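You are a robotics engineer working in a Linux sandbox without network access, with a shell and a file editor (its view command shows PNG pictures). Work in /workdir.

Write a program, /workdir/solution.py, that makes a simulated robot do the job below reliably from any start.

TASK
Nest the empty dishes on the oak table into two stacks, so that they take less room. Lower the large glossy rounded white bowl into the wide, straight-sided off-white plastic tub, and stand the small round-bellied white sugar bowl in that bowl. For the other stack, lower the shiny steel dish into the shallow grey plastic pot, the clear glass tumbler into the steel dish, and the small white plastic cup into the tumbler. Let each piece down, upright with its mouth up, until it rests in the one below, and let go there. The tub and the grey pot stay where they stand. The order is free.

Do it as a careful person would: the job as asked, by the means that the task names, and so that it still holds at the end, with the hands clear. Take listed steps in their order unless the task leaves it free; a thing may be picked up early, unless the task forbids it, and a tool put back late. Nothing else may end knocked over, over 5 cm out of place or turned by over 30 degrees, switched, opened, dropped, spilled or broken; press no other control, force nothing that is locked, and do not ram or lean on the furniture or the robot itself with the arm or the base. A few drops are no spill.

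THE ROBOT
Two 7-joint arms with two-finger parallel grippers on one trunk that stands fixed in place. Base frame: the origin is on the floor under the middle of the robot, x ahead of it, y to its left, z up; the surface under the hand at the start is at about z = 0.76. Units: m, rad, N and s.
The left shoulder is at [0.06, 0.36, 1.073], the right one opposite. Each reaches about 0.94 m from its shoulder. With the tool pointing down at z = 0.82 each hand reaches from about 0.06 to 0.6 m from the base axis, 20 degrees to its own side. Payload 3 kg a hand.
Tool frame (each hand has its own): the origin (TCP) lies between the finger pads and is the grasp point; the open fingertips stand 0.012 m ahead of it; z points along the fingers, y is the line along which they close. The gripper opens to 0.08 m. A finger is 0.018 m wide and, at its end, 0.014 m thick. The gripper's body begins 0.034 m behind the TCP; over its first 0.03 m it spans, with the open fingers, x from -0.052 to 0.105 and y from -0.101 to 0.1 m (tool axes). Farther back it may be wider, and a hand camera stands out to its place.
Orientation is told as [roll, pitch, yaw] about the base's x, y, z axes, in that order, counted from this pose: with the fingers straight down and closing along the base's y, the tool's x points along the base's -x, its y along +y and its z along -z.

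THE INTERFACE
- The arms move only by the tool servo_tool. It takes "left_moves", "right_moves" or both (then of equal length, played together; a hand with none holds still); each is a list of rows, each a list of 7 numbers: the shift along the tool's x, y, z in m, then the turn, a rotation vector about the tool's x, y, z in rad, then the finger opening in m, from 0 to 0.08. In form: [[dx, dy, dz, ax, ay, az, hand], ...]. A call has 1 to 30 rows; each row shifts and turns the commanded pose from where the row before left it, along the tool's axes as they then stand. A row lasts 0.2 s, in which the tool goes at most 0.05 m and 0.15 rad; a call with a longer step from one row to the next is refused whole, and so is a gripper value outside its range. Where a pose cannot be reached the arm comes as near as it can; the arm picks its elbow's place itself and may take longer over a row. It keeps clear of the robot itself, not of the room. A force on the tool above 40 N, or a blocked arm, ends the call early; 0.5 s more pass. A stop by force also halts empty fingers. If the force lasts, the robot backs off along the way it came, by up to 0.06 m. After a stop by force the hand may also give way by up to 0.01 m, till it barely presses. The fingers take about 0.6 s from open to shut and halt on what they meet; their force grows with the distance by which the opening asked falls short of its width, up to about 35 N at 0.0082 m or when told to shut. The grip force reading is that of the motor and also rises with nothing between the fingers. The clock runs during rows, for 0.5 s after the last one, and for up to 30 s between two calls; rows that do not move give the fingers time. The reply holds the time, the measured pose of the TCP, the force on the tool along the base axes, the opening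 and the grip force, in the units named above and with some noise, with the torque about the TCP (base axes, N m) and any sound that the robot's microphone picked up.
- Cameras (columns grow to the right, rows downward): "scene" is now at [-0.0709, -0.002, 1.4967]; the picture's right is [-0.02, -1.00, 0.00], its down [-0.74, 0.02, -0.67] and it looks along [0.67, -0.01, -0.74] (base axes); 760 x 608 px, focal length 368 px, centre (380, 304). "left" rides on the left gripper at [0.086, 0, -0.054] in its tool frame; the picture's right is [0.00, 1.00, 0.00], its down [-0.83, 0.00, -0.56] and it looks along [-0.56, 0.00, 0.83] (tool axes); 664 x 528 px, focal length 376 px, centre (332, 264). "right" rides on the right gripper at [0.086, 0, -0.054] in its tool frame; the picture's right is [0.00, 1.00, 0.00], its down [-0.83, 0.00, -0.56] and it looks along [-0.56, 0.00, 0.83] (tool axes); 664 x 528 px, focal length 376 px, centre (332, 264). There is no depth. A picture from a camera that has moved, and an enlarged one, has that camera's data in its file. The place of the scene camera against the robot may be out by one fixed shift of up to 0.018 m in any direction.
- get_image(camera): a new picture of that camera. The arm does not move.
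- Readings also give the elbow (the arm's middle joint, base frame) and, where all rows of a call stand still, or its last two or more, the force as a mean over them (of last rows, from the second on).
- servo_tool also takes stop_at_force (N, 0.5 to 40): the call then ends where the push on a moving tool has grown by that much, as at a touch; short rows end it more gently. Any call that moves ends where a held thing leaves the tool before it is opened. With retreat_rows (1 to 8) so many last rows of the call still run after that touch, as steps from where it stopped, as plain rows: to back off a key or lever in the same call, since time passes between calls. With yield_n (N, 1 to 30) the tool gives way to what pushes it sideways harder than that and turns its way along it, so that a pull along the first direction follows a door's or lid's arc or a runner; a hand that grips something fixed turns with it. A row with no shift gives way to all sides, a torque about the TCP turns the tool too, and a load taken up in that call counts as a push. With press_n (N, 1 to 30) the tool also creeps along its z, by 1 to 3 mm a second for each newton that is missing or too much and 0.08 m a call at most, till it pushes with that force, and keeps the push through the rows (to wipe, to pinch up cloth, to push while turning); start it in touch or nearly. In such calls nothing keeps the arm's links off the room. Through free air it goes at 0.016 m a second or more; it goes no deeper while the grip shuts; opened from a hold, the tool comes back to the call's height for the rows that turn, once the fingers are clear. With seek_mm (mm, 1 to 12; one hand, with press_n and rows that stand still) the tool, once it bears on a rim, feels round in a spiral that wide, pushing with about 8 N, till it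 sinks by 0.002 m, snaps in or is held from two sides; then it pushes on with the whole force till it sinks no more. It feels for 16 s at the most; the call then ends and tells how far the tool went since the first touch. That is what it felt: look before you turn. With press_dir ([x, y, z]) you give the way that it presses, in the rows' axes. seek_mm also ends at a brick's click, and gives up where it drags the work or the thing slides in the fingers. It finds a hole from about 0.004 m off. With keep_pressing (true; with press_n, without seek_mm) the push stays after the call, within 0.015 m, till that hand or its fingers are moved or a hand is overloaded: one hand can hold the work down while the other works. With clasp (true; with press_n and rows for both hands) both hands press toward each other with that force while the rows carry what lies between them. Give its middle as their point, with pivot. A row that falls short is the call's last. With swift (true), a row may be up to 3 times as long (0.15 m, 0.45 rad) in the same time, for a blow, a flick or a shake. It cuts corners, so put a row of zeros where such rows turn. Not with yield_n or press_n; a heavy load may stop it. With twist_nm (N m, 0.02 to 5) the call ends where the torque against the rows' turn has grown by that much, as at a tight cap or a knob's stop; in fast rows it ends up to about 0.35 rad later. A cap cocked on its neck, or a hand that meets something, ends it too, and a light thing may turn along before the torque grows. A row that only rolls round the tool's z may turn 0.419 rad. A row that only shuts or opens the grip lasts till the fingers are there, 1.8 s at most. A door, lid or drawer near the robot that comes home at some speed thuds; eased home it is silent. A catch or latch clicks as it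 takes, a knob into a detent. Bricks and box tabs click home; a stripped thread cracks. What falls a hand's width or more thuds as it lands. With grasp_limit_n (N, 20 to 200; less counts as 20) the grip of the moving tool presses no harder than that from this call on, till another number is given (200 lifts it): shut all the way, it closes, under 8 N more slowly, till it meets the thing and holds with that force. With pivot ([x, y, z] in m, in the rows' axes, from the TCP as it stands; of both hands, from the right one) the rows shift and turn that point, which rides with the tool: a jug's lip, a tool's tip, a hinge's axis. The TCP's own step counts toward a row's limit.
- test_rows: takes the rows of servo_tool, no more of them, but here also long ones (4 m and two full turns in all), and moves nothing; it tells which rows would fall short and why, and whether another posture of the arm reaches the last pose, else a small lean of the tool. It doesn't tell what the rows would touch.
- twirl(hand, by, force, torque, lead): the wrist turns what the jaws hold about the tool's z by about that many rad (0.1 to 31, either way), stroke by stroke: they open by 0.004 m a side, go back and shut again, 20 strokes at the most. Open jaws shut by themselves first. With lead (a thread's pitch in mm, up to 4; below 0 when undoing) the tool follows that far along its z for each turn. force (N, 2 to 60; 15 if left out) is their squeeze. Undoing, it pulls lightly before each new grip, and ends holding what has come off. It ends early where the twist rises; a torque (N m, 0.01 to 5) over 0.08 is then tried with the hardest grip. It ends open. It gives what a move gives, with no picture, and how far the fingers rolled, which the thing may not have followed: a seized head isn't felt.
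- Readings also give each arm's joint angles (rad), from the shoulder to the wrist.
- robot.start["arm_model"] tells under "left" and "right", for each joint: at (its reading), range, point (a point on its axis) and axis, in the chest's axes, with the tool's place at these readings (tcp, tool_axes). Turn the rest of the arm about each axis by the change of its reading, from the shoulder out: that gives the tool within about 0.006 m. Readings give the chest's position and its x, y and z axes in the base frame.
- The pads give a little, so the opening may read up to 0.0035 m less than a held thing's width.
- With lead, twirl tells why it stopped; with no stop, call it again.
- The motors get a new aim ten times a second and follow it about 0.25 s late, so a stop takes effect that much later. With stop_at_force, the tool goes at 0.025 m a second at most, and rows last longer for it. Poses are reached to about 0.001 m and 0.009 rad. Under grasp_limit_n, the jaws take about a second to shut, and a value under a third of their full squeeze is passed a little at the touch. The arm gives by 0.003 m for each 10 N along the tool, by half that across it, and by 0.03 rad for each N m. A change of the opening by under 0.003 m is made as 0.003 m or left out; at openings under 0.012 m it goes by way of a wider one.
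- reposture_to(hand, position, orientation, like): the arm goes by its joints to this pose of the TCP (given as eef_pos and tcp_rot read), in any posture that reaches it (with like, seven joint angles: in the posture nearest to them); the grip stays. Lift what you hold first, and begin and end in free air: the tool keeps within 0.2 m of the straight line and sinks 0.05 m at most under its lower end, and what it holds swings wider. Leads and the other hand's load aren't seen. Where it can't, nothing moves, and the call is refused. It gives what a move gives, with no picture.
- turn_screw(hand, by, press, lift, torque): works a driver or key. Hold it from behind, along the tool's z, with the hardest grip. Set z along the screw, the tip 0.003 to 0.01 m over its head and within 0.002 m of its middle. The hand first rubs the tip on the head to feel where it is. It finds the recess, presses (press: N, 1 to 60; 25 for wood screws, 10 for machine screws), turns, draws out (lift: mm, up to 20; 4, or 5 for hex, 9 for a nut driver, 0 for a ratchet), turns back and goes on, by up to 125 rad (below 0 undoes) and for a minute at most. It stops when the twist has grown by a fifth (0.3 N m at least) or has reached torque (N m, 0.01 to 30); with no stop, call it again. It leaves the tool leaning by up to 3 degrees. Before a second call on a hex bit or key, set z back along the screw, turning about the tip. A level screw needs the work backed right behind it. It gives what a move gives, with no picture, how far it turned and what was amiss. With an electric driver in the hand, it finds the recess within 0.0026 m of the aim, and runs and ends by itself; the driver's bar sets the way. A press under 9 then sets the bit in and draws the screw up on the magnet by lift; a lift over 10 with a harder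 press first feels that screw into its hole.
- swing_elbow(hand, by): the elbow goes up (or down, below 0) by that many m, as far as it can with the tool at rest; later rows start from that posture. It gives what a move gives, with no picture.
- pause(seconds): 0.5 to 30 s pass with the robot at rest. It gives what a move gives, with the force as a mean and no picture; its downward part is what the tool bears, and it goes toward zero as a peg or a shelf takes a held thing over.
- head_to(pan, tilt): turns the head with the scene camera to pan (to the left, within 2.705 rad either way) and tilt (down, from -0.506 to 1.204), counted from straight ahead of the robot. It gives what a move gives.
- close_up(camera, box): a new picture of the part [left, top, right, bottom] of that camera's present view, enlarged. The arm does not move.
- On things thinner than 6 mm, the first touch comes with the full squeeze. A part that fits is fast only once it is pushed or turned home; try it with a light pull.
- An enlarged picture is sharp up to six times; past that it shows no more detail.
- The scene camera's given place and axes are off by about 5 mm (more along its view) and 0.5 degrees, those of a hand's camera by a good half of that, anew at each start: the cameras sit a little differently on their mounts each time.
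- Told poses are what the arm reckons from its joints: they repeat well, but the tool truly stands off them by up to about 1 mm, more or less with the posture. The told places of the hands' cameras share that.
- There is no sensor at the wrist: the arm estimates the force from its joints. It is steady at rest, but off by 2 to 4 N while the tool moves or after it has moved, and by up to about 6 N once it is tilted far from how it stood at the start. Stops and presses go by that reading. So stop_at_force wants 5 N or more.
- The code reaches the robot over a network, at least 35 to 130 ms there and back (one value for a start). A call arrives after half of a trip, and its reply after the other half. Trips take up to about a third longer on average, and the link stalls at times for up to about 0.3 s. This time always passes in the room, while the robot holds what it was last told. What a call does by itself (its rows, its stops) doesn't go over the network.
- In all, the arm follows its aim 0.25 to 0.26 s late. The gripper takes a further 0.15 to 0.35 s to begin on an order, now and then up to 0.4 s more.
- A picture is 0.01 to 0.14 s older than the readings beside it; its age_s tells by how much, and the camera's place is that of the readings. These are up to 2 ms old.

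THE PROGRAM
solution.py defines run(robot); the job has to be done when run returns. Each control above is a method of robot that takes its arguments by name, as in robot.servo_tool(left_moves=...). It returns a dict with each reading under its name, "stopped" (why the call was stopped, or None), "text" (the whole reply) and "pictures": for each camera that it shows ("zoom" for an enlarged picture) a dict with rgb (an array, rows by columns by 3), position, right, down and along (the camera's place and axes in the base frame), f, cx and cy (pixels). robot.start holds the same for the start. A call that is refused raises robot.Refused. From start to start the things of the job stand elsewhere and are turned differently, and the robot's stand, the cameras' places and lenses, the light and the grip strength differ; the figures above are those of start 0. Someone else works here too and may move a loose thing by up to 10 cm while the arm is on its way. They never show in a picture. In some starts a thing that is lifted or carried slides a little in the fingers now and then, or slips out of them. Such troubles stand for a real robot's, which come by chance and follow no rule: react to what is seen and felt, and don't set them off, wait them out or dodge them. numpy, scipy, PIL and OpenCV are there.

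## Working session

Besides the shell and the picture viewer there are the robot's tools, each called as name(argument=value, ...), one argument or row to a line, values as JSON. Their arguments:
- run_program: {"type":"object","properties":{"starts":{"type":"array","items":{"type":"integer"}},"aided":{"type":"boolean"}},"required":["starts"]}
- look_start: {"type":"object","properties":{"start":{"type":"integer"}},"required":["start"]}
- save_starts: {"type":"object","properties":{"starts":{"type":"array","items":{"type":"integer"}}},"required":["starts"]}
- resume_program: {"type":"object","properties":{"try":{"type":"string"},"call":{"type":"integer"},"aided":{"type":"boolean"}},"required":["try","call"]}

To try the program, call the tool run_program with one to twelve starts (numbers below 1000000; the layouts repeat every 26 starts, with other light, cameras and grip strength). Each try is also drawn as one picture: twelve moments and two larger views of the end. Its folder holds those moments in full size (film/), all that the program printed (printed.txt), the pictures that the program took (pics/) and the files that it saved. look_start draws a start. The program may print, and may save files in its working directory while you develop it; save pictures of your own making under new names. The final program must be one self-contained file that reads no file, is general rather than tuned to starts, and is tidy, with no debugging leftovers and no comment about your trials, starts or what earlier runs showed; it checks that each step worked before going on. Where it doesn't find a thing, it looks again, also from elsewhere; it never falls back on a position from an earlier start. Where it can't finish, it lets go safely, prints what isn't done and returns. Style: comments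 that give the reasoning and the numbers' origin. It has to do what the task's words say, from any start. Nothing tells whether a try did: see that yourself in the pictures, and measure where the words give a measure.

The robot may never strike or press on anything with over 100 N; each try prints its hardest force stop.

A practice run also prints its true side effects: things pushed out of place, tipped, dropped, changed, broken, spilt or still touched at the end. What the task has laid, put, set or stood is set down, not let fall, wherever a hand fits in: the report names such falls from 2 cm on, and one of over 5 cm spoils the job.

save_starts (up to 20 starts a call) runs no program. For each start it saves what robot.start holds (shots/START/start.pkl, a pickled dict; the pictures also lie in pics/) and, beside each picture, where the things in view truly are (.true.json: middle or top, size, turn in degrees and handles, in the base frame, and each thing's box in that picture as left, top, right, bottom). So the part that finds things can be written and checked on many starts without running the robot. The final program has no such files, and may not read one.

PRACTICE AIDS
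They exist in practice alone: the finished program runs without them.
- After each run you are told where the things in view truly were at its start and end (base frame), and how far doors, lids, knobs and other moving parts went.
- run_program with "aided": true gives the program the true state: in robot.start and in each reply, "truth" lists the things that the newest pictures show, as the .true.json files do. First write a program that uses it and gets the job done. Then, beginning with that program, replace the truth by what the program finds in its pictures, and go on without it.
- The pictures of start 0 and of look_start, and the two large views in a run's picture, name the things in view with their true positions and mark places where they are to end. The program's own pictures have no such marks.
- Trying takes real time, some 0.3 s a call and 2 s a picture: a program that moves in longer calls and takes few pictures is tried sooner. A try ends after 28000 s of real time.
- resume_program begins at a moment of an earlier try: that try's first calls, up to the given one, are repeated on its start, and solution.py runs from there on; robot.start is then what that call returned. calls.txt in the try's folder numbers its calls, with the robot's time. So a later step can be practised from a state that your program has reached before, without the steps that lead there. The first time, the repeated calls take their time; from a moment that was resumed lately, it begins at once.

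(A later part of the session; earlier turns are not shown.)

```bash
cd /workdir && cat dev/p2_vision.py dev/p3_arm.py
```

```text
# ---------------------------------------------------------------- seeing
# A dish's pose is [x, y, z, tilt about x, tilt about y] of the middle of its rim.

def standing(dish, xy, foot=TABLE):
    return np.array([xy[0], xy[1], foot + dish.height, 0.0, 0.0])


def lean_of(pose):
    pose = np.asarray(pose)
    return turn(np.concatenate([pose[..., 3:], np.zeros_like(pose[..., :1])], -1))


def body_of(dish, pose, grown=0.0):
    """Points on the dish's outer wall."""
    rings = [(radius + grown) * circle(24) + (height - dish.height) * UP for radius, height in dish.wall]
    return pose[:3] + np.vstack(rings) @ lean_of(pose).T


def tones(rgb):
    """Brightness and warmth, both in steps of about a grey level. Warmth tells oak from dishes, also in shadow."""
    red, green, blue = np.moveaxis(rgb.astype(np.float32), -1, 0)
    return np.dstack([80 * np.log((red + green + blue) / 3 + 30), 150 * (red - blue) / (red + blue + 40)])


def edge_field(image):
    """Edges as doubled-angle vectors, so that light-on-dark and dark-on-light count alike.

    Each is scaled by the strongest edge nearby, so a crisp edge reads near 1 in any light. Grain (under
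    2 levels a pixel) reads near 0, and so does a shadow's edge, which is as steep blurred as it is sharp.
    """
    def slopes(blur):
        smooth = cv2.GaussianBlur(image, (0, 0), blur)
        gx, gy = (cv2.Sobel(smooth, cv2.CV_32F, *order, scale=1 / 8) for order in ((1, 0), (0, 1)))
        return (gx * gx).sum(-1), (gy * gy).sum(-1), (gx * gy).sum(-1)

    xx, yy, xy = slopes(0.7)
    scale = cv2.dilate(xx + yy, np.ones((3, 3))) + 3 * sum(slopes(4)[:2]) + 2.0 ** 2
    return np.dstack([(xx - yy) / scale, 2 * xy / scale])


def sample(image, pixels):
    """Bilinear values of an image at pixels of any shape; zero outside it."""
    flat = np.clip(pixels, -5, 5000).reshape(-1, pixels.shape[-2], 2).astype(np.float32)
    return cv2.remap(image, flat, None, cv2.INTER_LINEAR).reshape(pixels.shape[:-1] + image.shape[2:])


class View:
    """One picture. `mount` is the camera's correction (shift, turn; in its own axes), shared by all its pictures."""

    def __init__(self, picture, mount, hidden=(), scale=1.0):
        self.mount = mount
        self.told_place = np.array(picture["position"], float)
        self.told_axes = Rotation.from_matrix(np.column_stack(
            [picture["right"], picture["down"], picture["along"]])).as_matrix()
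        self.focal = picture["f"] * scale
        self.centre = np.array([picture["cx"], picture["cy"]]) * scale - 0.5      # pixel i has its middle at i + 0.5
        self.rgb = cv2.resize(picture["rgb"], None, fx=scale, fy=scale, interpolation=cv2.INTER_AREA)
        self.tones = tones(self.rgb)
        self.edges = edge_field(self.tones)
        self.seen = cv2.erode(1 - self.cover(hidden), np.ones((7, 7)), borderValue=0)
        self.fields = {}

    def without(self, solids):
        """The same picture with the parts left out that these convex point sets cover."""
        view = copy(self)
        view.seen, view.fields = self.seen * (1 - self.cover(solids)), {}
        return view

    def cover(self, solids):
        mask = np.zeros(self.tones.shape[:2], np.float32)
        for points in solids:
            cv2.fillConvexPoly(mask, cv2.convexHull(np.clip(self.project(points), -5000, 5000).round().astype(np.int32)), 1)
        return mask

    def field(self, blur):
        if blur not in self.fields:
            self.fields[blur] = cv2.GaussianBlur(self.edges * self.seen[..., None], (0, 0), blur)
        return self.fields[blur]

    def frame(self, mount=None):
        mount = self.mount if mount is None else mount
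        return self.told_place + self.told_axes @ mount[:3], self.told_axes @ turn(mount[3:])

    def project(self, points, mount=None):
        place, axes = self.frame(mount)
        local = (points - place) @ axes
        return local[..., :2] / np.maximum(local[..., 2:], 0.005) * self.focal + self.centre

    def shown(self, dish, pose):
        """The share of a dish's rim that lies in the picture and isn't hidden."""
        return sample(self.seen, self.project(pose[:3] + dish.rim * circle(48) @ lean_of(pose).T)).mean()

    def outline(self, dish, pose, body):
        """The dish's edges as this camera sees them: points and tangents, counted from the middle of its rim."""
        eye = (self.frame()[0] - pose[:3]) @ lean_of(pose)
        around = circle(72)
        step = min(6 / self.focal, 0.07 * dish.rim / np.linalg.norm(eye))      # 6 px apart, closer on a small far dish

        def ring(radius, height):
            return radius * around + (height - dish.height) * UP

        def spread(loop):
            """Points spread evenly along a closed line as the eye sees it, and the line's way at each."""
            loop = np.vstack([loop, loop[:1]])
            way = np.r_[0, np.linalg.norm(np.diff(unit(loop - eye), axis=0), axis=1).cumsum()]
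            points = np.column_stack([np.interp(np.arange(0, way[-1], step), way, column) for column in loop.T])
            return points, unit(np.roll(points, -1, 0) - np.roll(points, 1, 0))

        def off_axis(points):
            """How far from the dish's axis the lines of sight to these points pass the plane of the rim."""
            height = max(eye[2], 0.005)
            return np.linalg.norm(eye[:2] + (points - eye)[:, :2] * height / (height - points[:, 2:]), axis=1)

        edges = [np.hstack(spread(dish.rim * around))]
        for inner in dish.rings:
            edge = np.hstack(spread(ring(*inner)))
            edges.append(edge[off_axis(edge[:, :3]) < dish.mouth + 1e-4])
        if body:
            wall = np.vstack([ring(*outer) for outer in dish.wall])
            sight = (wall - eye) @ np.linalg.svd([wall.mean(0) - eye])[2].T
            edge = np.hstack(spread(wall[cv2.convexHull(np.float32(sight[:, 1:] / sight[:, :1]), returnPoints=False)[:, 0]]))
            edges.append(edge[(off_axis(edge[:, :3]) > dish.rim + 0.003) & (edge[:, 2] < -0.003)])
        return np.hsplit(np.vstack(edges), 2)

    def trace(self, dish, poses, body):
        """The edge points in the picture for each pose, and the way across the edge at each for the first pose."""
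        points, tangents = self.outline(dish, poses[0], body)
        leans = lean_of(poses).transpose(0, 2, 1)
        pixels = self.project(poses[:, None, :3] + points @ leans)
        way = self.project(poses[0, :3] + (points + 1e-3 * tangents) @ leans[0]) - pixels[0]
        return pixels, np.arctan2(way[:, 0], -way[:, 1])

    def agreement(self, dish, poses, body, blur=0.6):
        """For each pose and edge point: how well the picture has an edge there that runs the same way."""
        pixels, across = self.trace(dish, poses, body)
        field = sample(self.field(blur), pixels)
        return field[..., 0] * np.cos(2 * across) + field[..., 1] * np.sin(2 * across), sample(self.seen, pixels[0])

    def slopes(self, dish, pose, body):
        """By how many pixels each visible edge point moves across its edge, per unit of each number of the pose."""
        pixels, across = self.trace(dish, pose + 1e-4 * np.eye(6, 5, -1), body)
        moved = (pixels[1:] - pixels[0]) / 1e-4
        return (moved[..., 0] * np.cos(across) + moved[..., 1] * np.sin(across))[:, sample(self.seen, pixels[0]) > 0.5]

    def rim_map(self, dish, height, xs, ys):
        """Evidence for the dish's rim around each (x, y) of a grid at that height, and the share of it in view."""
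        step = xs[1] - xs[0]
        pad = int(dish.rim / step) + 4
        grow = np.arange(-pad, pad + 1) * step
        gx, gy = np.meshgrid(np.r_[xs[0] + grow[:pad], xs, xs[-1] + grow[-pad:]],
                             np.r_[ys[0] + grow[:pad], ys, ys[-1] + grow[-pad:]])
        pixels = self.project(np.dstack([gx, gy, np.full_like(gx, height)]))
        seen = cv2.erode(sample(self.seen, pixels), np.ones((3, 3)))
        field = edge_field(sample(cv2.GaussianBlur(self.tones, (0, 0), 0.8), pixels)) * seen[..., None]
        kx, ky = np.meshgrid(grow, grow)
        ring = np.exp(-0.5 * ((np.hypot(kx, ky) - dish.rim) / 0.0025) ** 2)
        ring /= ring.sum()
        angle = 2 * np.arctan2(ky, kx)
        evidence = (cv2.filter2D(field[..., 0], -1, ring * np.cos(angle))
                    + cv2.filter2D(field[..., 1], -1, ring * np.sin(angle)))
        return evidence[pad:-pad, pad:-pad], cv2.filter2D(seen, -1, ring)[pad:-pad, pad:-pad]


def fit(views, dish, guess, doubt, body=True):
    """The pose near `guess` whose edges fit the pictures best.

    `doubt` tells how far each number may be off, or, row by row, the ways in which the pose may be off.
    This is a shrinking random search, on blurred edges first, as edges give no slope from afar. Its steps are shaped
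    to move the edges by a given number of pixels, so it also follows ways that the pictures barely tell apart.
    """
    random = np.random.default_rng(0)
    ways = np.diag(doubt) if np.ndim(doubt) == 1 else doubt
    slopes = ways @ np.hstack([view.slopes(dish, guess, body) for view in views])
    stiffness = slopes @ slopes.T / max(slopes.shape[1], 1)
    best = np.zeros((1, len(ways)))
    for pixels, blur, count, keep in ((20, 2.5, 1200, 24), (5, 2.5, 240, 16), (2.5, 1.3, 240, 12), (1.5, 1.3, 200, 10),
                                      (1, 0.6, 200, 8), (0.6, 0.6, 160, 6), (0.4, 0.6, 120, 6), (0.2, 0.6, 120, 6)):
        shape = np.linalg.cholesky(np.linalg.inv(stiffness / pixels ** 2 + np.eye(len(ways))))
        steps = random.standard_normal((count, len(ways))) @ shape.T
        tries = np.vstack([best, np.resize(best, steps.shape) + steps])
        score = sum(view.agreement(dish, guess + tries @ ways, body, blur)[0].sum(1) for view in views)
        best = tries[np.argsort(0.5 * (tries ** 2).sum(1) - score)[:keep]]
    return guess + best[0] @ ways


def support(views, dish, pose, body=True):
    """How well the pictures bear out the dish's visible edges: about 0.5 for the dish, under 0.3 for other things."""
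    found = seen = 0.0
    for view in views:
        agreement, visible = view.agreement(dish, pose[None], body)
        found, seen = found + agreement.sum(), seen + visible.sum()
    return found / max(seen, 40.0)


def rim_peaks(views, dish, height, xs, ys, count):
    """The likeliest places of the dish's rim on a grid, best first."""
    evidence, shown = np.sum([view.rim_map(dish, height, xs, ys) for view in views], axis=0)
    score = evidence / (shown + 0.4)      # a glimpse of a rim counts less than a full view
    gx, gy = np.meshgrid(xs, ys)
    peaks = []
    for _ in range(count):
        best = np.unravel_index(score.argmax(), score.shape)
        peaks.append(np.array([gx[best], gy[best], height, 0.0, 0.0]))
        score[np.hypot(gx - gx[best], gy - gy[best]) < 0.02] = -1
    return peaks


def sightings(views, dish, pose, slack):
    """The dish fitted in each view by itself, so that a camera's own error doesn't count against it."""
    found = []
    for view in views:
        shown = view.shown(dish, pose)
        if shown > 0.5:
            own = fit([view], dish, pose, [slack, slack, slack, 0, 0])
            found.append((view, own, support([view], dish, own), shown))
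    return found


def calibrate(mounts, seen):
    """Corrects the cameras' mounts so that all sightings agree; returns the dishes' places that go with it.

    `seen` maps each dish to its first guess and its sightings. The rims' heights are known, and the hands
    look from several sides, so a camera's offset shows as a disagreement that turns with the hand.
    """
    names = list(mounts)
    doubt = np.array([MOUNT_DOUBT[name] for name in names])

    def errors(values):
        trial = dict(zip(names, values[:doubt.size].reshape(doubt.shape) * doubt))
        rows = [values[:doubt.size]]
        for (guess, found), shift in zip(seen.values(), values[doubt.size:].reshape(-1, 2)):
            middle = guess[:3] + np.r_[shift * 0.001, 0]
            for view, own, *_ in found:
                name = next(name for name in names if mounts[name] is view.mount)
                rows.append((view.project(middle, trial[name]) - view.project(own[:3])) / 0.5)   # fits hold to 0.5 px
        return np.concatenate(rows)

    first = np.r_[(np.array([mounts[name] for name in names]) / doubt).ravel(), np.zeros(2 * len(seen))]
    values = least_squares(errors, first, loss="soft_l1", f_scale=1.5).x
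    for name, mount in zip(names, values[:doubt.size].reshape(doubt.shape) * doubt):
        mounts[name][:] = mount
    return {dish: guess + np.r_[shift * 0.001, 0, 0, 0]
            for (dish, (guess, _)), shift in zip(seen.items(), values[doubt.size:].reshape(-1, 2))}


# How far each camera may be off (shift along its right, down and view; turn about them), from the robot's data.
MOUNT_DOUBT = {"scene": [0.011, 0.011, 0.014, 0.009, 0.009, 0.009],
               "left": [0.003, 0.003, 0.005, 0.005, 0.005, 0.005],
               "right": [0.003, 0.003, 0.005, 0.005, 0.005, 0.005]}


def finger_solids(place, axes, opening):
    """Both fingers as convex point sets: 0.014 m thick at the pad, cranked 0.013 m outward towards the palm."""
    section = ((0, 0.012), (0.014, 0.012), (0, -0.006), (0.027, -0.026), (0.027, -0.04), (0.008, -0.04))
    return [place + np.array([[x, side * (opening / 2 + y), z] for y, z in section for x in (-0.012, 0.012)]) @ axes.T
            for side in (-1, 1)]


# ---------------------------------------------------------------- the arms
# A tool's pose is [x, y, z, roll, pitch, yaw], as the robot tells it. Turning the yaw alone keeps a held dish level.

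def axes_of(pose):
    angles = np.asarray(pose)[..., 3:]
    return (Rotation.from_euler("xyz", angles.reshape(-1, 3)).as_matrix() * [-1, 1, -1]).reshape(angles.shape + (3,))


def at_height(pose, z):
    pose = np.array(pose, float)
    pose[..., 2] = z
    return pose


def swung(pose, rotation, about, to):
    """The tool's pose after what it holds is turned about a point, and that point is taken to another place."""
    angles = Rotation.from_matrix(rotation @ axes_of(pose) * [-1, 1, -1]).as_euler("xyz")
    angles[2] += 2 * np.pi * np.round((pose[5] - angles[2]) / (2 * np.pi))
    return np.r_[to + rotation @ (pose[:3] - about), angles]


def rows_along(poses, opening):
    """The servo's rows that lead from each pose to the next."""
    axes = axes_of(poses)
    shifts = np.einsum("nji,nj->ni", axes[:-1], np.diff(poses[:, :3], axis=0))
    turns = Rotation.from_matrix(axes[:-1].transpose(0, 2, 1) @ axes[1:]).as_rotvec()
    return np.column_stack([shifts, turns, np.full(len(shifts), opening)]).tolist()


class Arm:
    def __init__(self, robot, side):
        self.robot, self.side = robot, side
        model, chest = robot.start["arm_model"][side], np.array(robot.start["chest axes"])
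        self.zero = np.array(model["at"])
        self.low, self.high = np.array(model["range"]).T
        self.points = np.array(model["point"]) @ chest + robot.start["chest position"]
        self.axes = np.array(model["axis"]) @ chest
        self.axes /= np.linalg.norm(self.axes, axis=1)[:, None]
        self.tcp = np.array(model["tcp"]) @ chest + robot.start["chest position"]
        self.tool = Rotation.from_matrix((np.array(model["tool_axes"]) @ chest).T).as_matrix()
        self.upright = np.array([0.0, -0.5, 0.0, 2.28, 0.0, 1.6, 0.0])      # the parked arm, with its elbow over the shoulder
        self.asked = 0.08
        self.take(robot.start, 0.0)

    def take(self, reply, yaw):
        """Notes the readings, with the yaw counted on past half a turn so that it lies near `yaw`."""
        self.pose = np.r_[reply[self.side + "_eef_pos"], reply[self.side + "_tcp_rot"]]
        self.pose[5] += 2 * np.pi * np.round((yaw - self.pose[5]) / (2 * np.pi))
        self.joints = np.array(reply[self.side + "_joint angles"])
        self.opening = reply[self.side + "_opening"]

    def move(self, goal, pace=0.04, touch=None):
        """Goes straight to a pose at `pace` m a row, eased at both ends. With `touch` (N), tells if it met something."""
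        gap = goal - self.pose
        count = int(np.ceil(max(np.linalg.norm(gap[:3]) / pace, np.abs(gap[3:]).sum() / 0.14, 0.1))) + 2
        steps = np.minimum(np.minimum(np.arange(1, count + 1), np.arange(count, 0, -1)), 3)
        poses = self.pose + np.outer(np.r_[0, steps.cumsum()] / steps.sum(), gap)
        guard = {"stop_at_force": touch} if touch else {}
        for first in range(0, count, 30):
            part = poses[first:first + 31]
            reply = self.robot.servo_tool(**{self.side + "_moves": rows_along(part, self.asked)}, **guard)
            self.take(reply, part[:, 5].mean())
            if reply["stopped"]:
                if touch:
                    return True
                raise Setback(f"the {self.side} hand was stopped: {reply['stopped']}")
        miss = np.abs(self.pose - goal)
        if miss[:3].max() > 0.006 or miss[3:].max() > 0.05:      # poses are normally reached to 0.001 m and 0.009 rad
            raise Setback(f"the {self.side} hand fell short of its aim")
        return False

    def grip(self, opening):
        self.asked = opening
        self.take(self.robot.servo_tool(**{self.side + "_moves": [[0, 0, 0, 0, 0, 0, opening]]}), self.pose[5])

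    def tidy_posture(self):
        """Round trips of the tool wind the elbow inward, into the scene camera's view; this stands it upright again."""
        if max(abs(self.joints[[0, 2]] - self.upright[[0, 2]])) > 0.3:
            reply = self.robot.reposture_to(hand=self.side, position=self.pose[:3].tolist(),
                                            orientation=self.pose[3:].tolist(), like=self.upright.tolist())
            self.take(reply, self.pose[5])

    def can_follow(self, poses):
        """The robot's own word on a path; it also knows where the arm would meet the trunk."""
        return "fall short" not in self.robot.test_rows(**{self.side + "_moves": rows_along(poses, self.asked)})["text"]

    def forward(self, joints):
        """For many postures at once: the tool's place and axes, and each joint's point and axis."""
        turned, shift = np.tile(np.eye(3), (len(joints), 1, 1)), 0.0
        points, axes = [], []
        for point, axis, angles in zip(self.points, self.axes, (joints - self.zero).T):
            points.append(turned @ point + shift)
            axes.append(turned @ axis)
            cross = np.cross(np.eye(3), axis)
            turned = turned @ (np.eye(3) + np.multiply.outer(np.sin(angles), cross)
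                               + np.multiply.outer(1 - np.cos(angles), cross @ cross))
            shift = points[-1] - turned @ point
        return turned @ self.tcp + shift, turned @ self.tool, np.stack(points, 1), np.stack(axes, 1)

    def rehearse(self, paths):
        """Follows many paths in thought, with the least joint motion, as the arm itself does.

        Returns how near each path takes a joint to its end (rad; below 0 if the tool falls behind), and the
        joints' points along it.
        """
        joints = np.tile(self.joints, (len(paths), 1))
        low = self.low.copy()
        low[3] = 0.6      # the elbow is straight at 0.47 rad, and the tool is hard to steer near there
        margin, skeleton = np.full(len(paths), np.inf), []
        for poses in paths.transpose(1, 0, 2):
            wanted = axes_of(poses)
            for _ in range(2):
                place, axes, points, spins = self.forward(joints)
                error = np.hstack([poses[:, :3] - place,
                                   Rotation.from_matrix(wanted @ axes.transpose(0, 2, 1)).as_rotvec()])
                levers = np.concatenate([np.cross(spins, place[:, None] - points), spins], 2)
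                weights = np.linalg.solve(levers.transpose(0, 2, 1) @ levers + 1e-4 * np.eye(6), error[..., None])
                joints = np.clip(joints + (levers @ weights)[..., 0], self.low, self.high)
            margin = np.minimum(margin, np.minimum(joints - low, self.high - joints).min(1))
            margin[np.linalg.norm(error[:, :3], axis=1) > 0.02] = -1
            skeleton.append(points)
        return margin, np.stack(skeleton, 1)
```

```bash
cd /workdir && cat dev/p4_table.py dev/p5_plan.py dev/p9_log.py; cat dev/sumlog.py
```

```text
# ---------------------------------------------------------------- what stands on the table

CELL = 0.01
CORNER = np.array([0.1, -0.75, TABLE])      # the space that the hands can reach, in cells from this corner
CELLS = (110, 145, 50)


class Table:
    """Where the dishes are, which of them are nested, and what else takes up room."""

    def __init__(self):
        self.poses = {}
        self.nested = set()
        self.clutter = None      # for each cell, the distance to the nearest other thing
        self.inland = None       # for each cell of the top, the distance to the end of the bare oak

    def seat(self, dish):
        """Where a dish rests in the one below it."""
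        below = BELOW[dish]
        return standing(dish, self.poses[below], self.poses[below][2] - below.height + dish.seat)

    def inside(self, dish, pose):
        """Whether a dish at this pose has its foot in another one."""
        return self.room(pose[:3] - dish.height * UP, [dish], clutter=False) < 0

    def map_clutter(self, scene, views):
        """Whatever isn't oak, paper or a dish is a thing; it reaches up to where some camera sees oak past it."""
        cells = CORNER + CELL * np.moveaxis(np.indices(CELLS[:2] + (18,)), 0, -1)      # the tallest thing is 0.16 m
        dishes = [body_of(dish, pose, 0.006) for dish, pose in self.poses.items()]
        oak = other = 0
        for view in views + [scene]:
            pixels = view.project(cells)
            seen = sample(view.without(dishes).seen, pixels) > 0.9
            light, warmth = np.moveaxis(sample(cv2.GaussianBlur(view.tones, (0, 0), 1), pixels), -1, 0)
            warm = warmth > 0.68 * np.percentile(view.tones[..., 1], 90)      # a wall that mirrors oak reaches 0.6 of it
            oak, other = oak + (seen & warm), other + (seen & ~warm)
        bare = ((oak > 0) & (oak >= other))[..., 0]
        # The scene camera, which has no glare, shows the sheets of paper as the only wide areas of the brightest white.
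        light = light[..., 0] * seen[..., 0]
        white = light > 0.3 * np.median(light[bare & seen[..., 0]]) + 0.7 * np.percentile(light, 98.5)
        paper = binary_dilation(binary_opening(white, np.ones((4, 4))), np.ones((7, 7)))
        # The tub stands at the table's right edge. The open carton beyond it has the oak's colour and so can't be
        # carved out; its flap comes to 0.12 m behind the tub's middle and rises to 1.07 m.
        solid, bare = np.zeros(CELLS, bool), binary_opening(bare, np.ones((5, 5)))
        if TUB in self.poses:
            x, y, z = np.round((np.r_[self.poses[TUB][:2] + [0.11, -0.02], 1.08] - CORNER) / CELL).astype(int)
            solid[x:, :y, :z] = True
            bare[:, :y - 3], bare[x, y - 3] = False, True
        corners = cv2.boxPoints(cv2.minAreaRect(np.argwhere(bare)[:, ::-1].astype(np.float32)))
        top = cv2.fillConvexPoly(np.zeros(CELLS[:2], np.uint8), corners.round().astype(np.int32), 1)
        self.inland = CELL * distance_transform_edt(top & ~paper)
        things = ((other > 0) & (oak == 0))[..., 0] & ~paper & (distance_transform_edt(top) > 1)
        things = binary_opening(things & (self.room(cells[..., 0, :], clutter=False) > 0.015), np.ones((2, 2)))
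        solid[..., :18] |= np.logical_and.accumulate((oak == 0) & things[..., None], axis=2)
        self.height = solid.sum(2)
        self.clutter = CELL * (distance_transform_edt(~solid) - 0.5)

    def free_spots(self, dish):
        """Places on the top where the dish would stand with 0.05 m to spare all round."""
        spots = (CORNER + CELL * np.moveaxis(np.indices(CELLS[:2] + (1,)), 0, -1))[::4, ::4, 0]
        room = np.minimum(self.room(spots + 0.02 * UP, but=[dish]), self.inland[::4, ::4])
        return [standing(dish, xy) for xy in spots[room > dish.radius + 0.05]]

    def room(self, points, but=(), clutter=True):
        """How far each point is from the clutter and from the dishes, other than `but`."""
        gap = np.full(points.shape[:-1], 1.0)
        if clutter:
            gap = map_coordinates(self.clutter, np.moveaxis((points - CORNER) / CELL, -1, 0), order=1, mode="nearest")
        for dish, pose in self.poses.items():
            if dish not in but:
                out = np.hypot(points[..., 0] - pose[0], points[..., 1] - pose[1]) - dish.radius
                over = points[..., 2] - pose[2]
                gap = np.minimum(gap, np.where((out > 0) & (over > 0), np.hypot(out, over), np.maximum(out, over)))
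        return gap


# ---------------------------------------------------------------- choosing the hand, the grip and the way

HIGH = 0.97      # with the tool here, the whole hand clears the tallest thing (0.92 m) however it leans
PARK = np.array([0.40, 0.45, 1.17, 0.0, 0.25, 0.0])      # the left hand's; out of the scene camera's way
PINCH_LEAN = 0.135      # the slope of the bowl's wall
# The underside of the gripper's body in the tool's axes: palm, cable block and camera, then the arm's last link.
HAND = np.vstack([[[x, y, z] for x in np.linspace(*xs, 5) for y in np.linspace(-half, half, count)] for xs, half, count, z in
                  (((-0.03, 0.03), 0.102, 11, -0.034), ((-0.054, -0.03), 0.017, 3, -0.046), ((0.03, 0.11), 0.022, 3, -0.046))]
                 + [0.075 * circle(16) - 0.11 * UP])
FINGERS = np.array([[x, side * y, z] for x in (-0.01, 0.01) for side in (-1, 1) for y, z in ((0.034, 0.012), (0.047, -0.026))])


def mirrored(pose, side):
    return pose * [1, SIDE[side], 1, SIDE[side], 1, SIDE[side]]


def gripping(dish, pose, angles):
    """The tool's pose that holds a dish, for the tool's roll, pitch and yaw.

    The nested dishes leave no room for fingers between them, so the small ones are held from inside, by spreading
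    the fingers with their tips 0.015 m below the rim. The bowl is too wide for that and is pinched by its wall.
    """
    angles = np.asarray(angles, float)
    roll, pitch, yaw = np.moveaxis(angles, -1, 0)[..., None]
    axes = axes_of(np.concatenate([0 * angles, angles], -1))
    if dish is BOWL:
        inward = np.sign(roll) * np.concatenate([-np.sin(yaw), np.cos(yaw), 0 * yaw], -1)
        offset = -0.0807 * inward - 0.008 * UP
    else:
        # The pads' middle, 0.0045 m ahead of the TCP, goes on the dish's axis; a leaning pad's upper corner stays
        # out of the dish, as the finger widens there.
        offset = (0.005 * np.abs(np.sin(pitch)) - 0.0075) * UP - 0.0045 * axes[..., 2]
    return np.concatenate([pose[:3] + offset @ lean_of(pose).T, angles], -1)


def gate(parked, low):
    """Between the parked hand and a pose low over the table, it stays above the carton for most of the way."""
    return at_height(0.25 * parked + 0.75 * low, 1.13)


def through(stops, counts):
    """Paths through the stops (each an array of poses, one for each path), with so many steps from each to the next."""
    stops = np.broadcast_arrays(*stops)
    return np.concatenate([np.linspace(a, b, n + 1, axis=1)[:, 1:] for a, b, n in zip(stops, stops[1:], counts)], 1)


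def placed(points, poses):
    """Points given in the tool's axes, with the tool at these poses."""
    return poses[..., None, :3] + points @ np.swapaxes(axes_of(poses), -1, -2)


def want_of(room, ample, least):
    """A cost that is 0 with ample room, grows as room gets scarce, and forbids less than the least."""
    return np.where(room < least, np.inf, np.clip((ample - room) / (ample - least), 0, 1) ** 2)


@dataclass
class Route:
    arm: Arm
    take: np.ndarray      # the tool's roll, pitch and yaw where it takes the dish
    yaw: float            # its yaw where it sets the dish down
    lift: float           # how high the dish's foot is carried
    cost: float


def route_costs(arm, table, dish, paths):
    """What speaks against each path: joints near their ends, and little room round the hand and the wrist."""
    margin, skeleton = arm.rehearse(paths)
    own = next(stack[:stack.index(dish) + 1] for stack in STACKS if dish in stack)
    hand = placed(HAND, paths)
    # The forearm and the wrist are about 0.065 m thick round the line from the elbow to 0.2 m behind the tool.
    links = np.concatenate([np.linspace(skeleton[:, :, 3], skeleton[:, :, 4], 5, axis=2), placed(-0.2 * UP[None], paths)], 2)
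    room = np.minimum(table.room(hand, own).min((1, 2)), table.room(links).min((1, 2)) - 0.065)
    if dish is BOWL:
        room = np.minimum(room, table.room(placed(FINGERS, paths), own).min((1, 2)))
    snug = table.room(hand, [dish], clutter=False).min((1, 2))      # over the bowl, the palm has only 0.009 m
    return want_of(margin, 0.5, 0.06) + 2 * want_of(room, 0.04, 0.006) + want_of(snug, 0.009, 0.005)


def routes(arm, table, dish, start, goal):
    """Ways for this hand to take a dish at `start` and set it down at `goal`, best first."""
    # Leaning the tool adds up to 0.09 m to the reach; the lean has to stay while the dish is held.
    leans = [(roll, pitch) for roll in ((-PINCH_LEAN, PINCH_LEAN) if dish is BOWL else (0,))
             for pitch in ((0, -0.2, 0.2) if dish is BOWL else (0, -0.2, 0.2, -0.38, 0.38, -0.55, 0.55))]
    yaws = np.arange(-4.0, 3.01, 0.2)
    angles = np.array([[*lean, yaw] for lean in leans for yaw in yaws])
    ends = []
    for pose in (start, goal):
        low = gripping(dish, pose, angles)
        ends.append(route_costs(arm, table, dish, through([arm.pose, gate(arm.pose, low), at_height(low, HIGH), low], (9, 3, 2))))
        ends[-1] = ends[-1].reshape(len(leans), -1) + 0.02 * np.abs(yaws)
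    if dish is BOWL:      # it may have to be turned by half a flat either way in the tub
        ends[1] = maximum_filter1d(ends[1], 3)
    pairs = ends[0][:, :, None] + ends[1][:, None] + 0.05 * np.abs(yaws[:, None] - yaws)
    pairs += 2 * np.abs(np.array(leans)[:, 1, None, None])
    best = [index for index in zip(*np.unravel_index(np.argsort(pairs, None)[:120], pairs.shape)) if pairs[index] < np.inf]
    if not best:
        return []
    lift = carrying_height(table, dish, start, goal)
    found = [Route(arm, np.r_[leans[lean], yaws[first]], yaws[last], lift + more, pairs[lean, first, last] + 10 * more)
             for lean, first, last in best for more in (0, 0.04)]
    stops = np.array([route_stops(route, dish, start, goal) for route in found])
    paths = through(np.moveaxis(stops, 1, 0), (9, 3, 2, 2, 14, 2, 2))
    for route, stop, path, cost in zip(found, stops, paths, route_costs(arm, table, dish, paths)):
        load = (body_of(dish, start) - stop[3, :3]) @ axes_of(stop[3])
        route.cost += cost + want_of(table.room(placed(load, path[17:30]), [dish]).min(), 0.02, 0.01)
        route.cost += 20 * max(route.lift - 0.9, 0)      # a higher way is one over other things, where a slip would do harm
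    return sorted((route for route in found if route.cost < np.inf), key=lambda route: route.cost)


def carrying_height(table, dish, start, goal):
    """How high the dish's foot has to pass to clear everything by 0.025 m: no higher, in case it slips."""
    lifts = np.arange(start[2] - dish.height + 0.025, 0.97, 0.005)
    load = np.vstack([body_of(dish, standing(dish, xy, 0)) for xy in np.linspace(start[:2], goal[:2], 20)[1:]])
    room = table.room(load + lifts[:, None, None] * UP, [dish]).min(1)
    return lifts[np.argmax(room > min(0.025, room.max() - 0.002))]


def route_stops(route, dish, start, goal):
    """The tool's poses: parked, on its way, high over the dish, holding it, lifted, over the goal, down there, and high again."""
    take, give = gripping(dish, start, route.take), gripping(dish, goal, np.r_[route.take[:2], route.yaw])
    carry = take[2] + route.lift - (start[2] - dish.height)
    return [route.arm.pose, gate(route.arm.pose, take), at_height(take, HIGH), take, at_height(take, carry),
            at_height(give, carry), give, at_height(give, HIGH)]


def best_route(arms, table, dish, start, goal):
    found = sorted((route for arm in arms for route in routes(arm, table, dish, start, goal)), key=lambda route: route.cost)
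    for route in found[:40:4]:
        stops = [stop[None] for stop in route_stops(route, dish, start, goal)]
        if route.arm.can_follow(np.vstack([route.arm.pose, through(stops, (8, 3, 1, 1, 12, 1, 1))[0]])):
            return route
    return None


def route_to_nest(arms, table, dish):
    """The route to the dish's seat, or else to a free spot from where there is a better one; and that spot, if any.

    A far dish is only reached with a leaning tool or by the other hand, and has to be taken anew on the way.
    """
    start, seat = table.poses[dish], table.seat(dish)
    best = best_route(arms, table, dish, start, seat), None
    cost = best[0].cost if best[0] else np.inf
    # Both hands reach best about 0.55 m ahead of the trunk.
    spots = sorted(table.free_spots(dish),
                   key=lambda spot: np.hypot(spot[0] - 0.55, spot[1]) + 0.3 * np.linalg.norm(spot[:2] - start[:2]))
    for spot in spots[:24:3]:
        if cost < 2:
            break
        first = best_route(arms, table, dish, start, spot)
        second = first and first.cost + 1 < cost and best_route(arms, table, dish, spot, seat)
        if second and first.cost + second.cost + 1 < cost:      # the extra handling counts 1
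            best, cost = (first, spot), first.cost + second.cost + 1
    if best[0] is None:
        raise Setback(f"no hand can take the {dish.name} to the {BELOW[dish].name}")
    return best




# ---- development logging (not part of the final program)
import pickle, time as _time
_TN={TUB:'plastic tub',BOWL:'bowl',SUGAR:'sugar bowl',POT:'plastic pot',STEEL:'coin dish',TUMBLER:'tumbler',CUP:'plastic cup'}
_S={'truth':{}, 'n':0, 't':0, 'last':{}}
np.set_printoptions(precision=4,suppress=True,linewidth=200)
class _Rob:
    Refused=None
    def __init__(s,r): s._r=r; s.start=r.start; s.Refused=r.Refused
    def __getattr__(s,k):
        f=getattr(s._r,k)
        def g(**kw):
            r=f(**kw); _S['n']+=1; _S['t']=r.get('t',_S['t']); _S['last']=r
            if k in('get_image','close_up'):
                for x in r.get('truth') or []:
                    if 'centre' in x: _S['truth'][x['name']]=(x,_S['n'])
                    elif x['name']=='white tub': _S['truth']['plastic tub']=(dict(centre=[*x['top'][:2],x['top'][2]-.003+.0375],tilt=0),_S['n'])
                    elif x['name']=='shelf lid': _S['truth']['plastic pot']=(dict(centre=[*x['top'][:2],x['top'][2]-.004+.02],tilt=0),_S['n'])
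            return r
        return g
def _err(d,p):
    x,n=_S['truth'].get(_TN[d],(None,0))
    if x is None: return ''
    c=p[:3]-lean_of(p)@UP*d.height/2
    return 'err %s tilt %.1f/%s%s'%(np.round((c-x['centre'])*1e3,1),np.degrees(np.hypot(*p[3:])),x['tilt'],'' if n==_S['n'] else ' (old)')
_LF=open('log.txt','w')
def _log(*a): print('[%d %.0fs]'%(_S['n'],_S['t']),*a,flush=True,file=_LF)
def print(*a,**k):
    import builtins; builtins.print(*a,**k)
    if 'file' not in k: builtins.print('>>>',*a,file=_LF,flush=True)
_confirm=Job.confirm
def _c(self,views,dish,guess,doubt,*a):
    body=self.table.room(guess[:3] - dish.height * UP, [dish], clutter=False) > 0
    p=fit(views,dish,guess,np.array(doubt),body); out=_confirm(self,views,dish,guess,doubt,*a)
    _log('  confirm',dish.name,len(views),'sup %.2f'%support(views,dish,p,body),'shown %.2f'%views[0].shown(dish,p),'d',np.round((p-guess)*1e3,1),_err(dish,p),'' if out is not None else 'NO')
    if len(views)==1:
        v=views[0]; pickle.dump(dict(rgb=v.rgb,seen=v.seen>0,place=v.told_place,axes=v.told_axes,focal=v.focal,centre=v.centre,mount=v.mount.copy(),dish=dish.name,guess=guess,doubt=doubt,body=body,pose=p,truth=_S['truth'].get(_TN[dish])),open('c%03d_%s.pkl'%(_S['n'],dish.name.split()[0]),'wb'))
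    return out
Job.confirm=_c
_hp=Job.held_pose
def _h(self,arm,dish,lever):
    global fit
    f0=fit; got=[]
    def spy(views,d,g,w,*a):
        p=f0(views,d,g,w,*a); v=views[0]
        _log('  held',d.name,'sup %.2f'%support(views,d,p),'d',np.round((p-g)*1e3,1),_err(d,p))
        pickle.dump(dict(rgb=v.rgb,seen=v.seen>0,place=v.told_place,axes=v.told_axes,focal=v.focal,centre=v.centre,mount=v.mount.copy(),dish=d.name,guess=g,doubt=w,body=True,pose=p,truth=_S['truth'].get(_TN[d])),open('c%03d_held_%s.pkl'%(_S['n'],d.name.split()[0]),'wb'))
        return p
    fit=spy
    try: return _hp(self,arm,dish,lever)
    finally: fit=f0
Job.held_pose=_h
_survey=Job.survey
def _s(self):
    _survey(self); _log('survey',{k:np.round(v*1e3).astype(int).tolist() for k,v in self.mounts.items()},'nested',[d.name for d in self.table.nested],'missing',[d.name for d in DISHES if d not in self.table.poses])
    for d,p in self.table.poses.items(): _log('   ',d.name,p[:3],_err(d,p))
    pickle.dump(dict(h=self.table.height,inland=self.table.inland,poses={d.name:p for d,p in self.table.poses.items()}),open('map%d.pkl'%self.surveys,'wb'))
Job.survey=_s
_move=Arm.move
def _m(self,goal,pace=0.04,touch=None):
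    try: out=_move(self,goal,pace,touch)
    except Setback: _log('  MOVE FAILED',goal,self.pose,self.joints,_S['last']['stopped']); raise
    r=_S['last']
    if goal[2]<1.1: _log('  move',self.side[0],np.round(goal,3),'off',np.round((self.pose-goal)[:3]*1e3,1),'F',r[self.side+'_force'],'op',self.opening,'TOUCH' if out else '')
    return out
Arm.move=_m
_grip=Arm.grip
def _g(self,o): _grip(self,o); _log('  grip',o,'->',self.opening,_S['last'][self.side+'_grasp_force'],'F',_S['last'][self.side+'_force'])
Arm.grip=_g
_rtn=route_to_nest
def route_to_nest(arms,table,dish):
    t=_time.process_time(); r,spot=_rtn(arms,table,dish)
    _log('ROUTE',dish.name,r.arm.side,r.take,'%.1f lift %.3f cost %.2f'%(r.yaw,r.lift,r.cost),spot,'%.1fs'%(_time.process_time()-t),r.arm.joints); return r,spot
_run=run
def run(robot): _run(_Rob(robot))
import sys,glob,re
for d in sys.argv[1:]:
    L=open(d+'/log.txt').read().split('\n'); print('==',d); held=[]; cur=''; line=[]
    for i,l in enumerate(L):
        if 'ROUTE' in l:
            m=re.search(r'ROUTE (\w+).*?(left|right) \[(.*?)\] (\S+) lift (\S+) cost (\S+) (\S+)',l); cur=m[1]
            line.append('\n  %s %s %s p%s h%s c%s%s:'%(l.split()[0],cur,m[2][0],m[3].split()[1],m[5],m[6],'' if m[7]=='None' else ' VIA'))
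        elif 'TOUCH' in l:
            z=float(re.search(r'off \[(.*?)\]',l)[1].split()[2]); line.append('T%+.1f'%(z-20))
        elif ' held ' in l:
            m=re.search(r'sup (\S+) d \[(.*?)\](?: err \[(.*?)\] tilt (\S+))?',l); dd=[float(x) for x in m[2].split()]
            line.append('H(%s dz%+.1f t%s)'%(m[1],dd[2],m[4] or '%.1f'%(57.3e-3*(dd[3]**2+dd[4]**2)**.5)))
        elif 'confirm' in l:
            m=re.search(r'confirm (\w+).*? (\d) sup (\S+)',l)
            if m[2]=='1': line.append(m[3]+('NO' if l.endswith('NO') else ''))
            elif l.endswith('NO') or float(m[3])<.36: line.append('S:%s%s'%(m[1],m[3]))
        elif '>>>' in l or 'FAILED' in l: line.append('\n    '+l[:150])
        elif 'missing' in l and 'missing []' not in l: line.append('\n    '+l[l.index('missing'):])
    print(' '.join(line))
```

```bash
cd /workdir && python dev/sumlog.py runs/016_start211 runs/016_start215; ls runs/016_start211 | head -50; wc -l runs/016_start211/log.txt
```

```text
== runs/016_start211

  [27 bowl l p0. h0.860 c0.01: 0.58 0.51 H(0.51 dz-0.4 t1.0/2) H(0.50 dz-1.2 t0.9/2) 0.41 T-11.7 T+0.1 
    >>> Looking again: the bowl didn't come to rest at the right depth. 
  [81 steel l p-0.38 h0.880 c2.86: 0.54 0.44 H(0.53 dz+1.2 t0.9/0) H(0.51 dz+1.2 t0.8/0) 0.47 T+0.7 0.41 
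  [104 tumbler l p0. h0.825 c0.00: 0.51 0.48 H(0.47 dz+0.3 t0.2/0) H(0.47 dz+0.3 t0.2/0) 0.54 T+2.0 0.50 
  [126 cup r p0. h0.885 c0.00: 0.46 0.43 H(0.37 dz+0.3 t0.6/0) H(0.37 dz+0.0 t0.9/0) 0.50 T+2.5 0.43 
  [148 bowl l p0. h0.860 c0.05: 0.58 0.51 H(0.50 dz-0.7 t1.1/1) H(0.49 dz-2.4 t1.7/1) 0.42 T+16.7 T+10.4 T+8.2 T+11.6 0.49 
  [182 sugar l p0. h0.905 c0.18: 0.52 0.47 H(0.34 dz+0.3 t0.1/0) H(0.37 dz+0.9 t0.3/0) 0.54 T-0.4 0.54
== runs/016_start215

  [25 bowl r p0. h0.860 c0.02: 0.56 0.35 H(0.48 dz+0.4 t0.8/1) H(0.48 dz+0.4 t1.5/1) 0.41 T+5.7 T+11.9 T+0.3 0.50 
  [56 sugar r p0. h0.960 c1.43: 0.42 -0.00NO 
    >>> Looking again: the sugar bowl isn't where it was. S:sugar0.03 S:sugar0.02 
  [86 steel r p0. h0.825 c0.14: 0.59 0.52 H(0.46 dz-0.1 t0.5/0) H(0.45 dz+0.1 t1.2/0) 0.53 T-0.4 0.48 
    >>> Looking again: the steel dish doesn't stand as it should. 
  [128 tumbler r p0. h0.875 c0.00: 0.49 0.44 H(0.53 dz+0.6 t1.1/1) H(0.53 dz+1.3 t0.9/1) 0.53 T+2.0 0.52 
  [150 cup r p0. h0.885 c0.00: 0.44 0.44 H(0.39 dz+0.7 t0.9/1) H(0.38 dz+0.5 t0.5/1) 0.50 T+2.5 0.42 
  [173 sugar r p0. h0.895 c0.30: 0.46 0.46 H(0.42 dz+0.4 t0.7/0) H(0.42 dz+0.4 t1.1/0) 0.54 T+0.2 0.55
c031_bowl.pkl
c033_bowl.pkl
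c038_held_bowl.pkl
c039_tub.pkl
c085_steel.pkl
c087_steel.pkl
c092_held_steel.pkl
c093_grey.pkl
c100_steel.pkl
c108_tumbler.pkl
c110_tumbler.pkl
c115_held_tumbler.pkl
c116_steel.pkl
c123_tumbler.pkl
c130_cup.pkl
c132_cup.pkl
c137_held_cup.pkl
c138_tumbler.pkl
c145_cup.pkl
c152_bowl.pkl
c154_bowl.pkl
c159_held_bowl.pkl
c160_tub.pkl
c179_bowl.pkl
c186_sugar.pkl
c188_sugar.pkl
c193_held_sugar.pkl
c194_bowl.pkl
c201_sugar.pkl
calls.txt
film
film.png
log.txt
map1.pkl
map2.pkl
map3.pkl
pics
printed.txt
solution.py
167 runs/016_start211/log.txt
```

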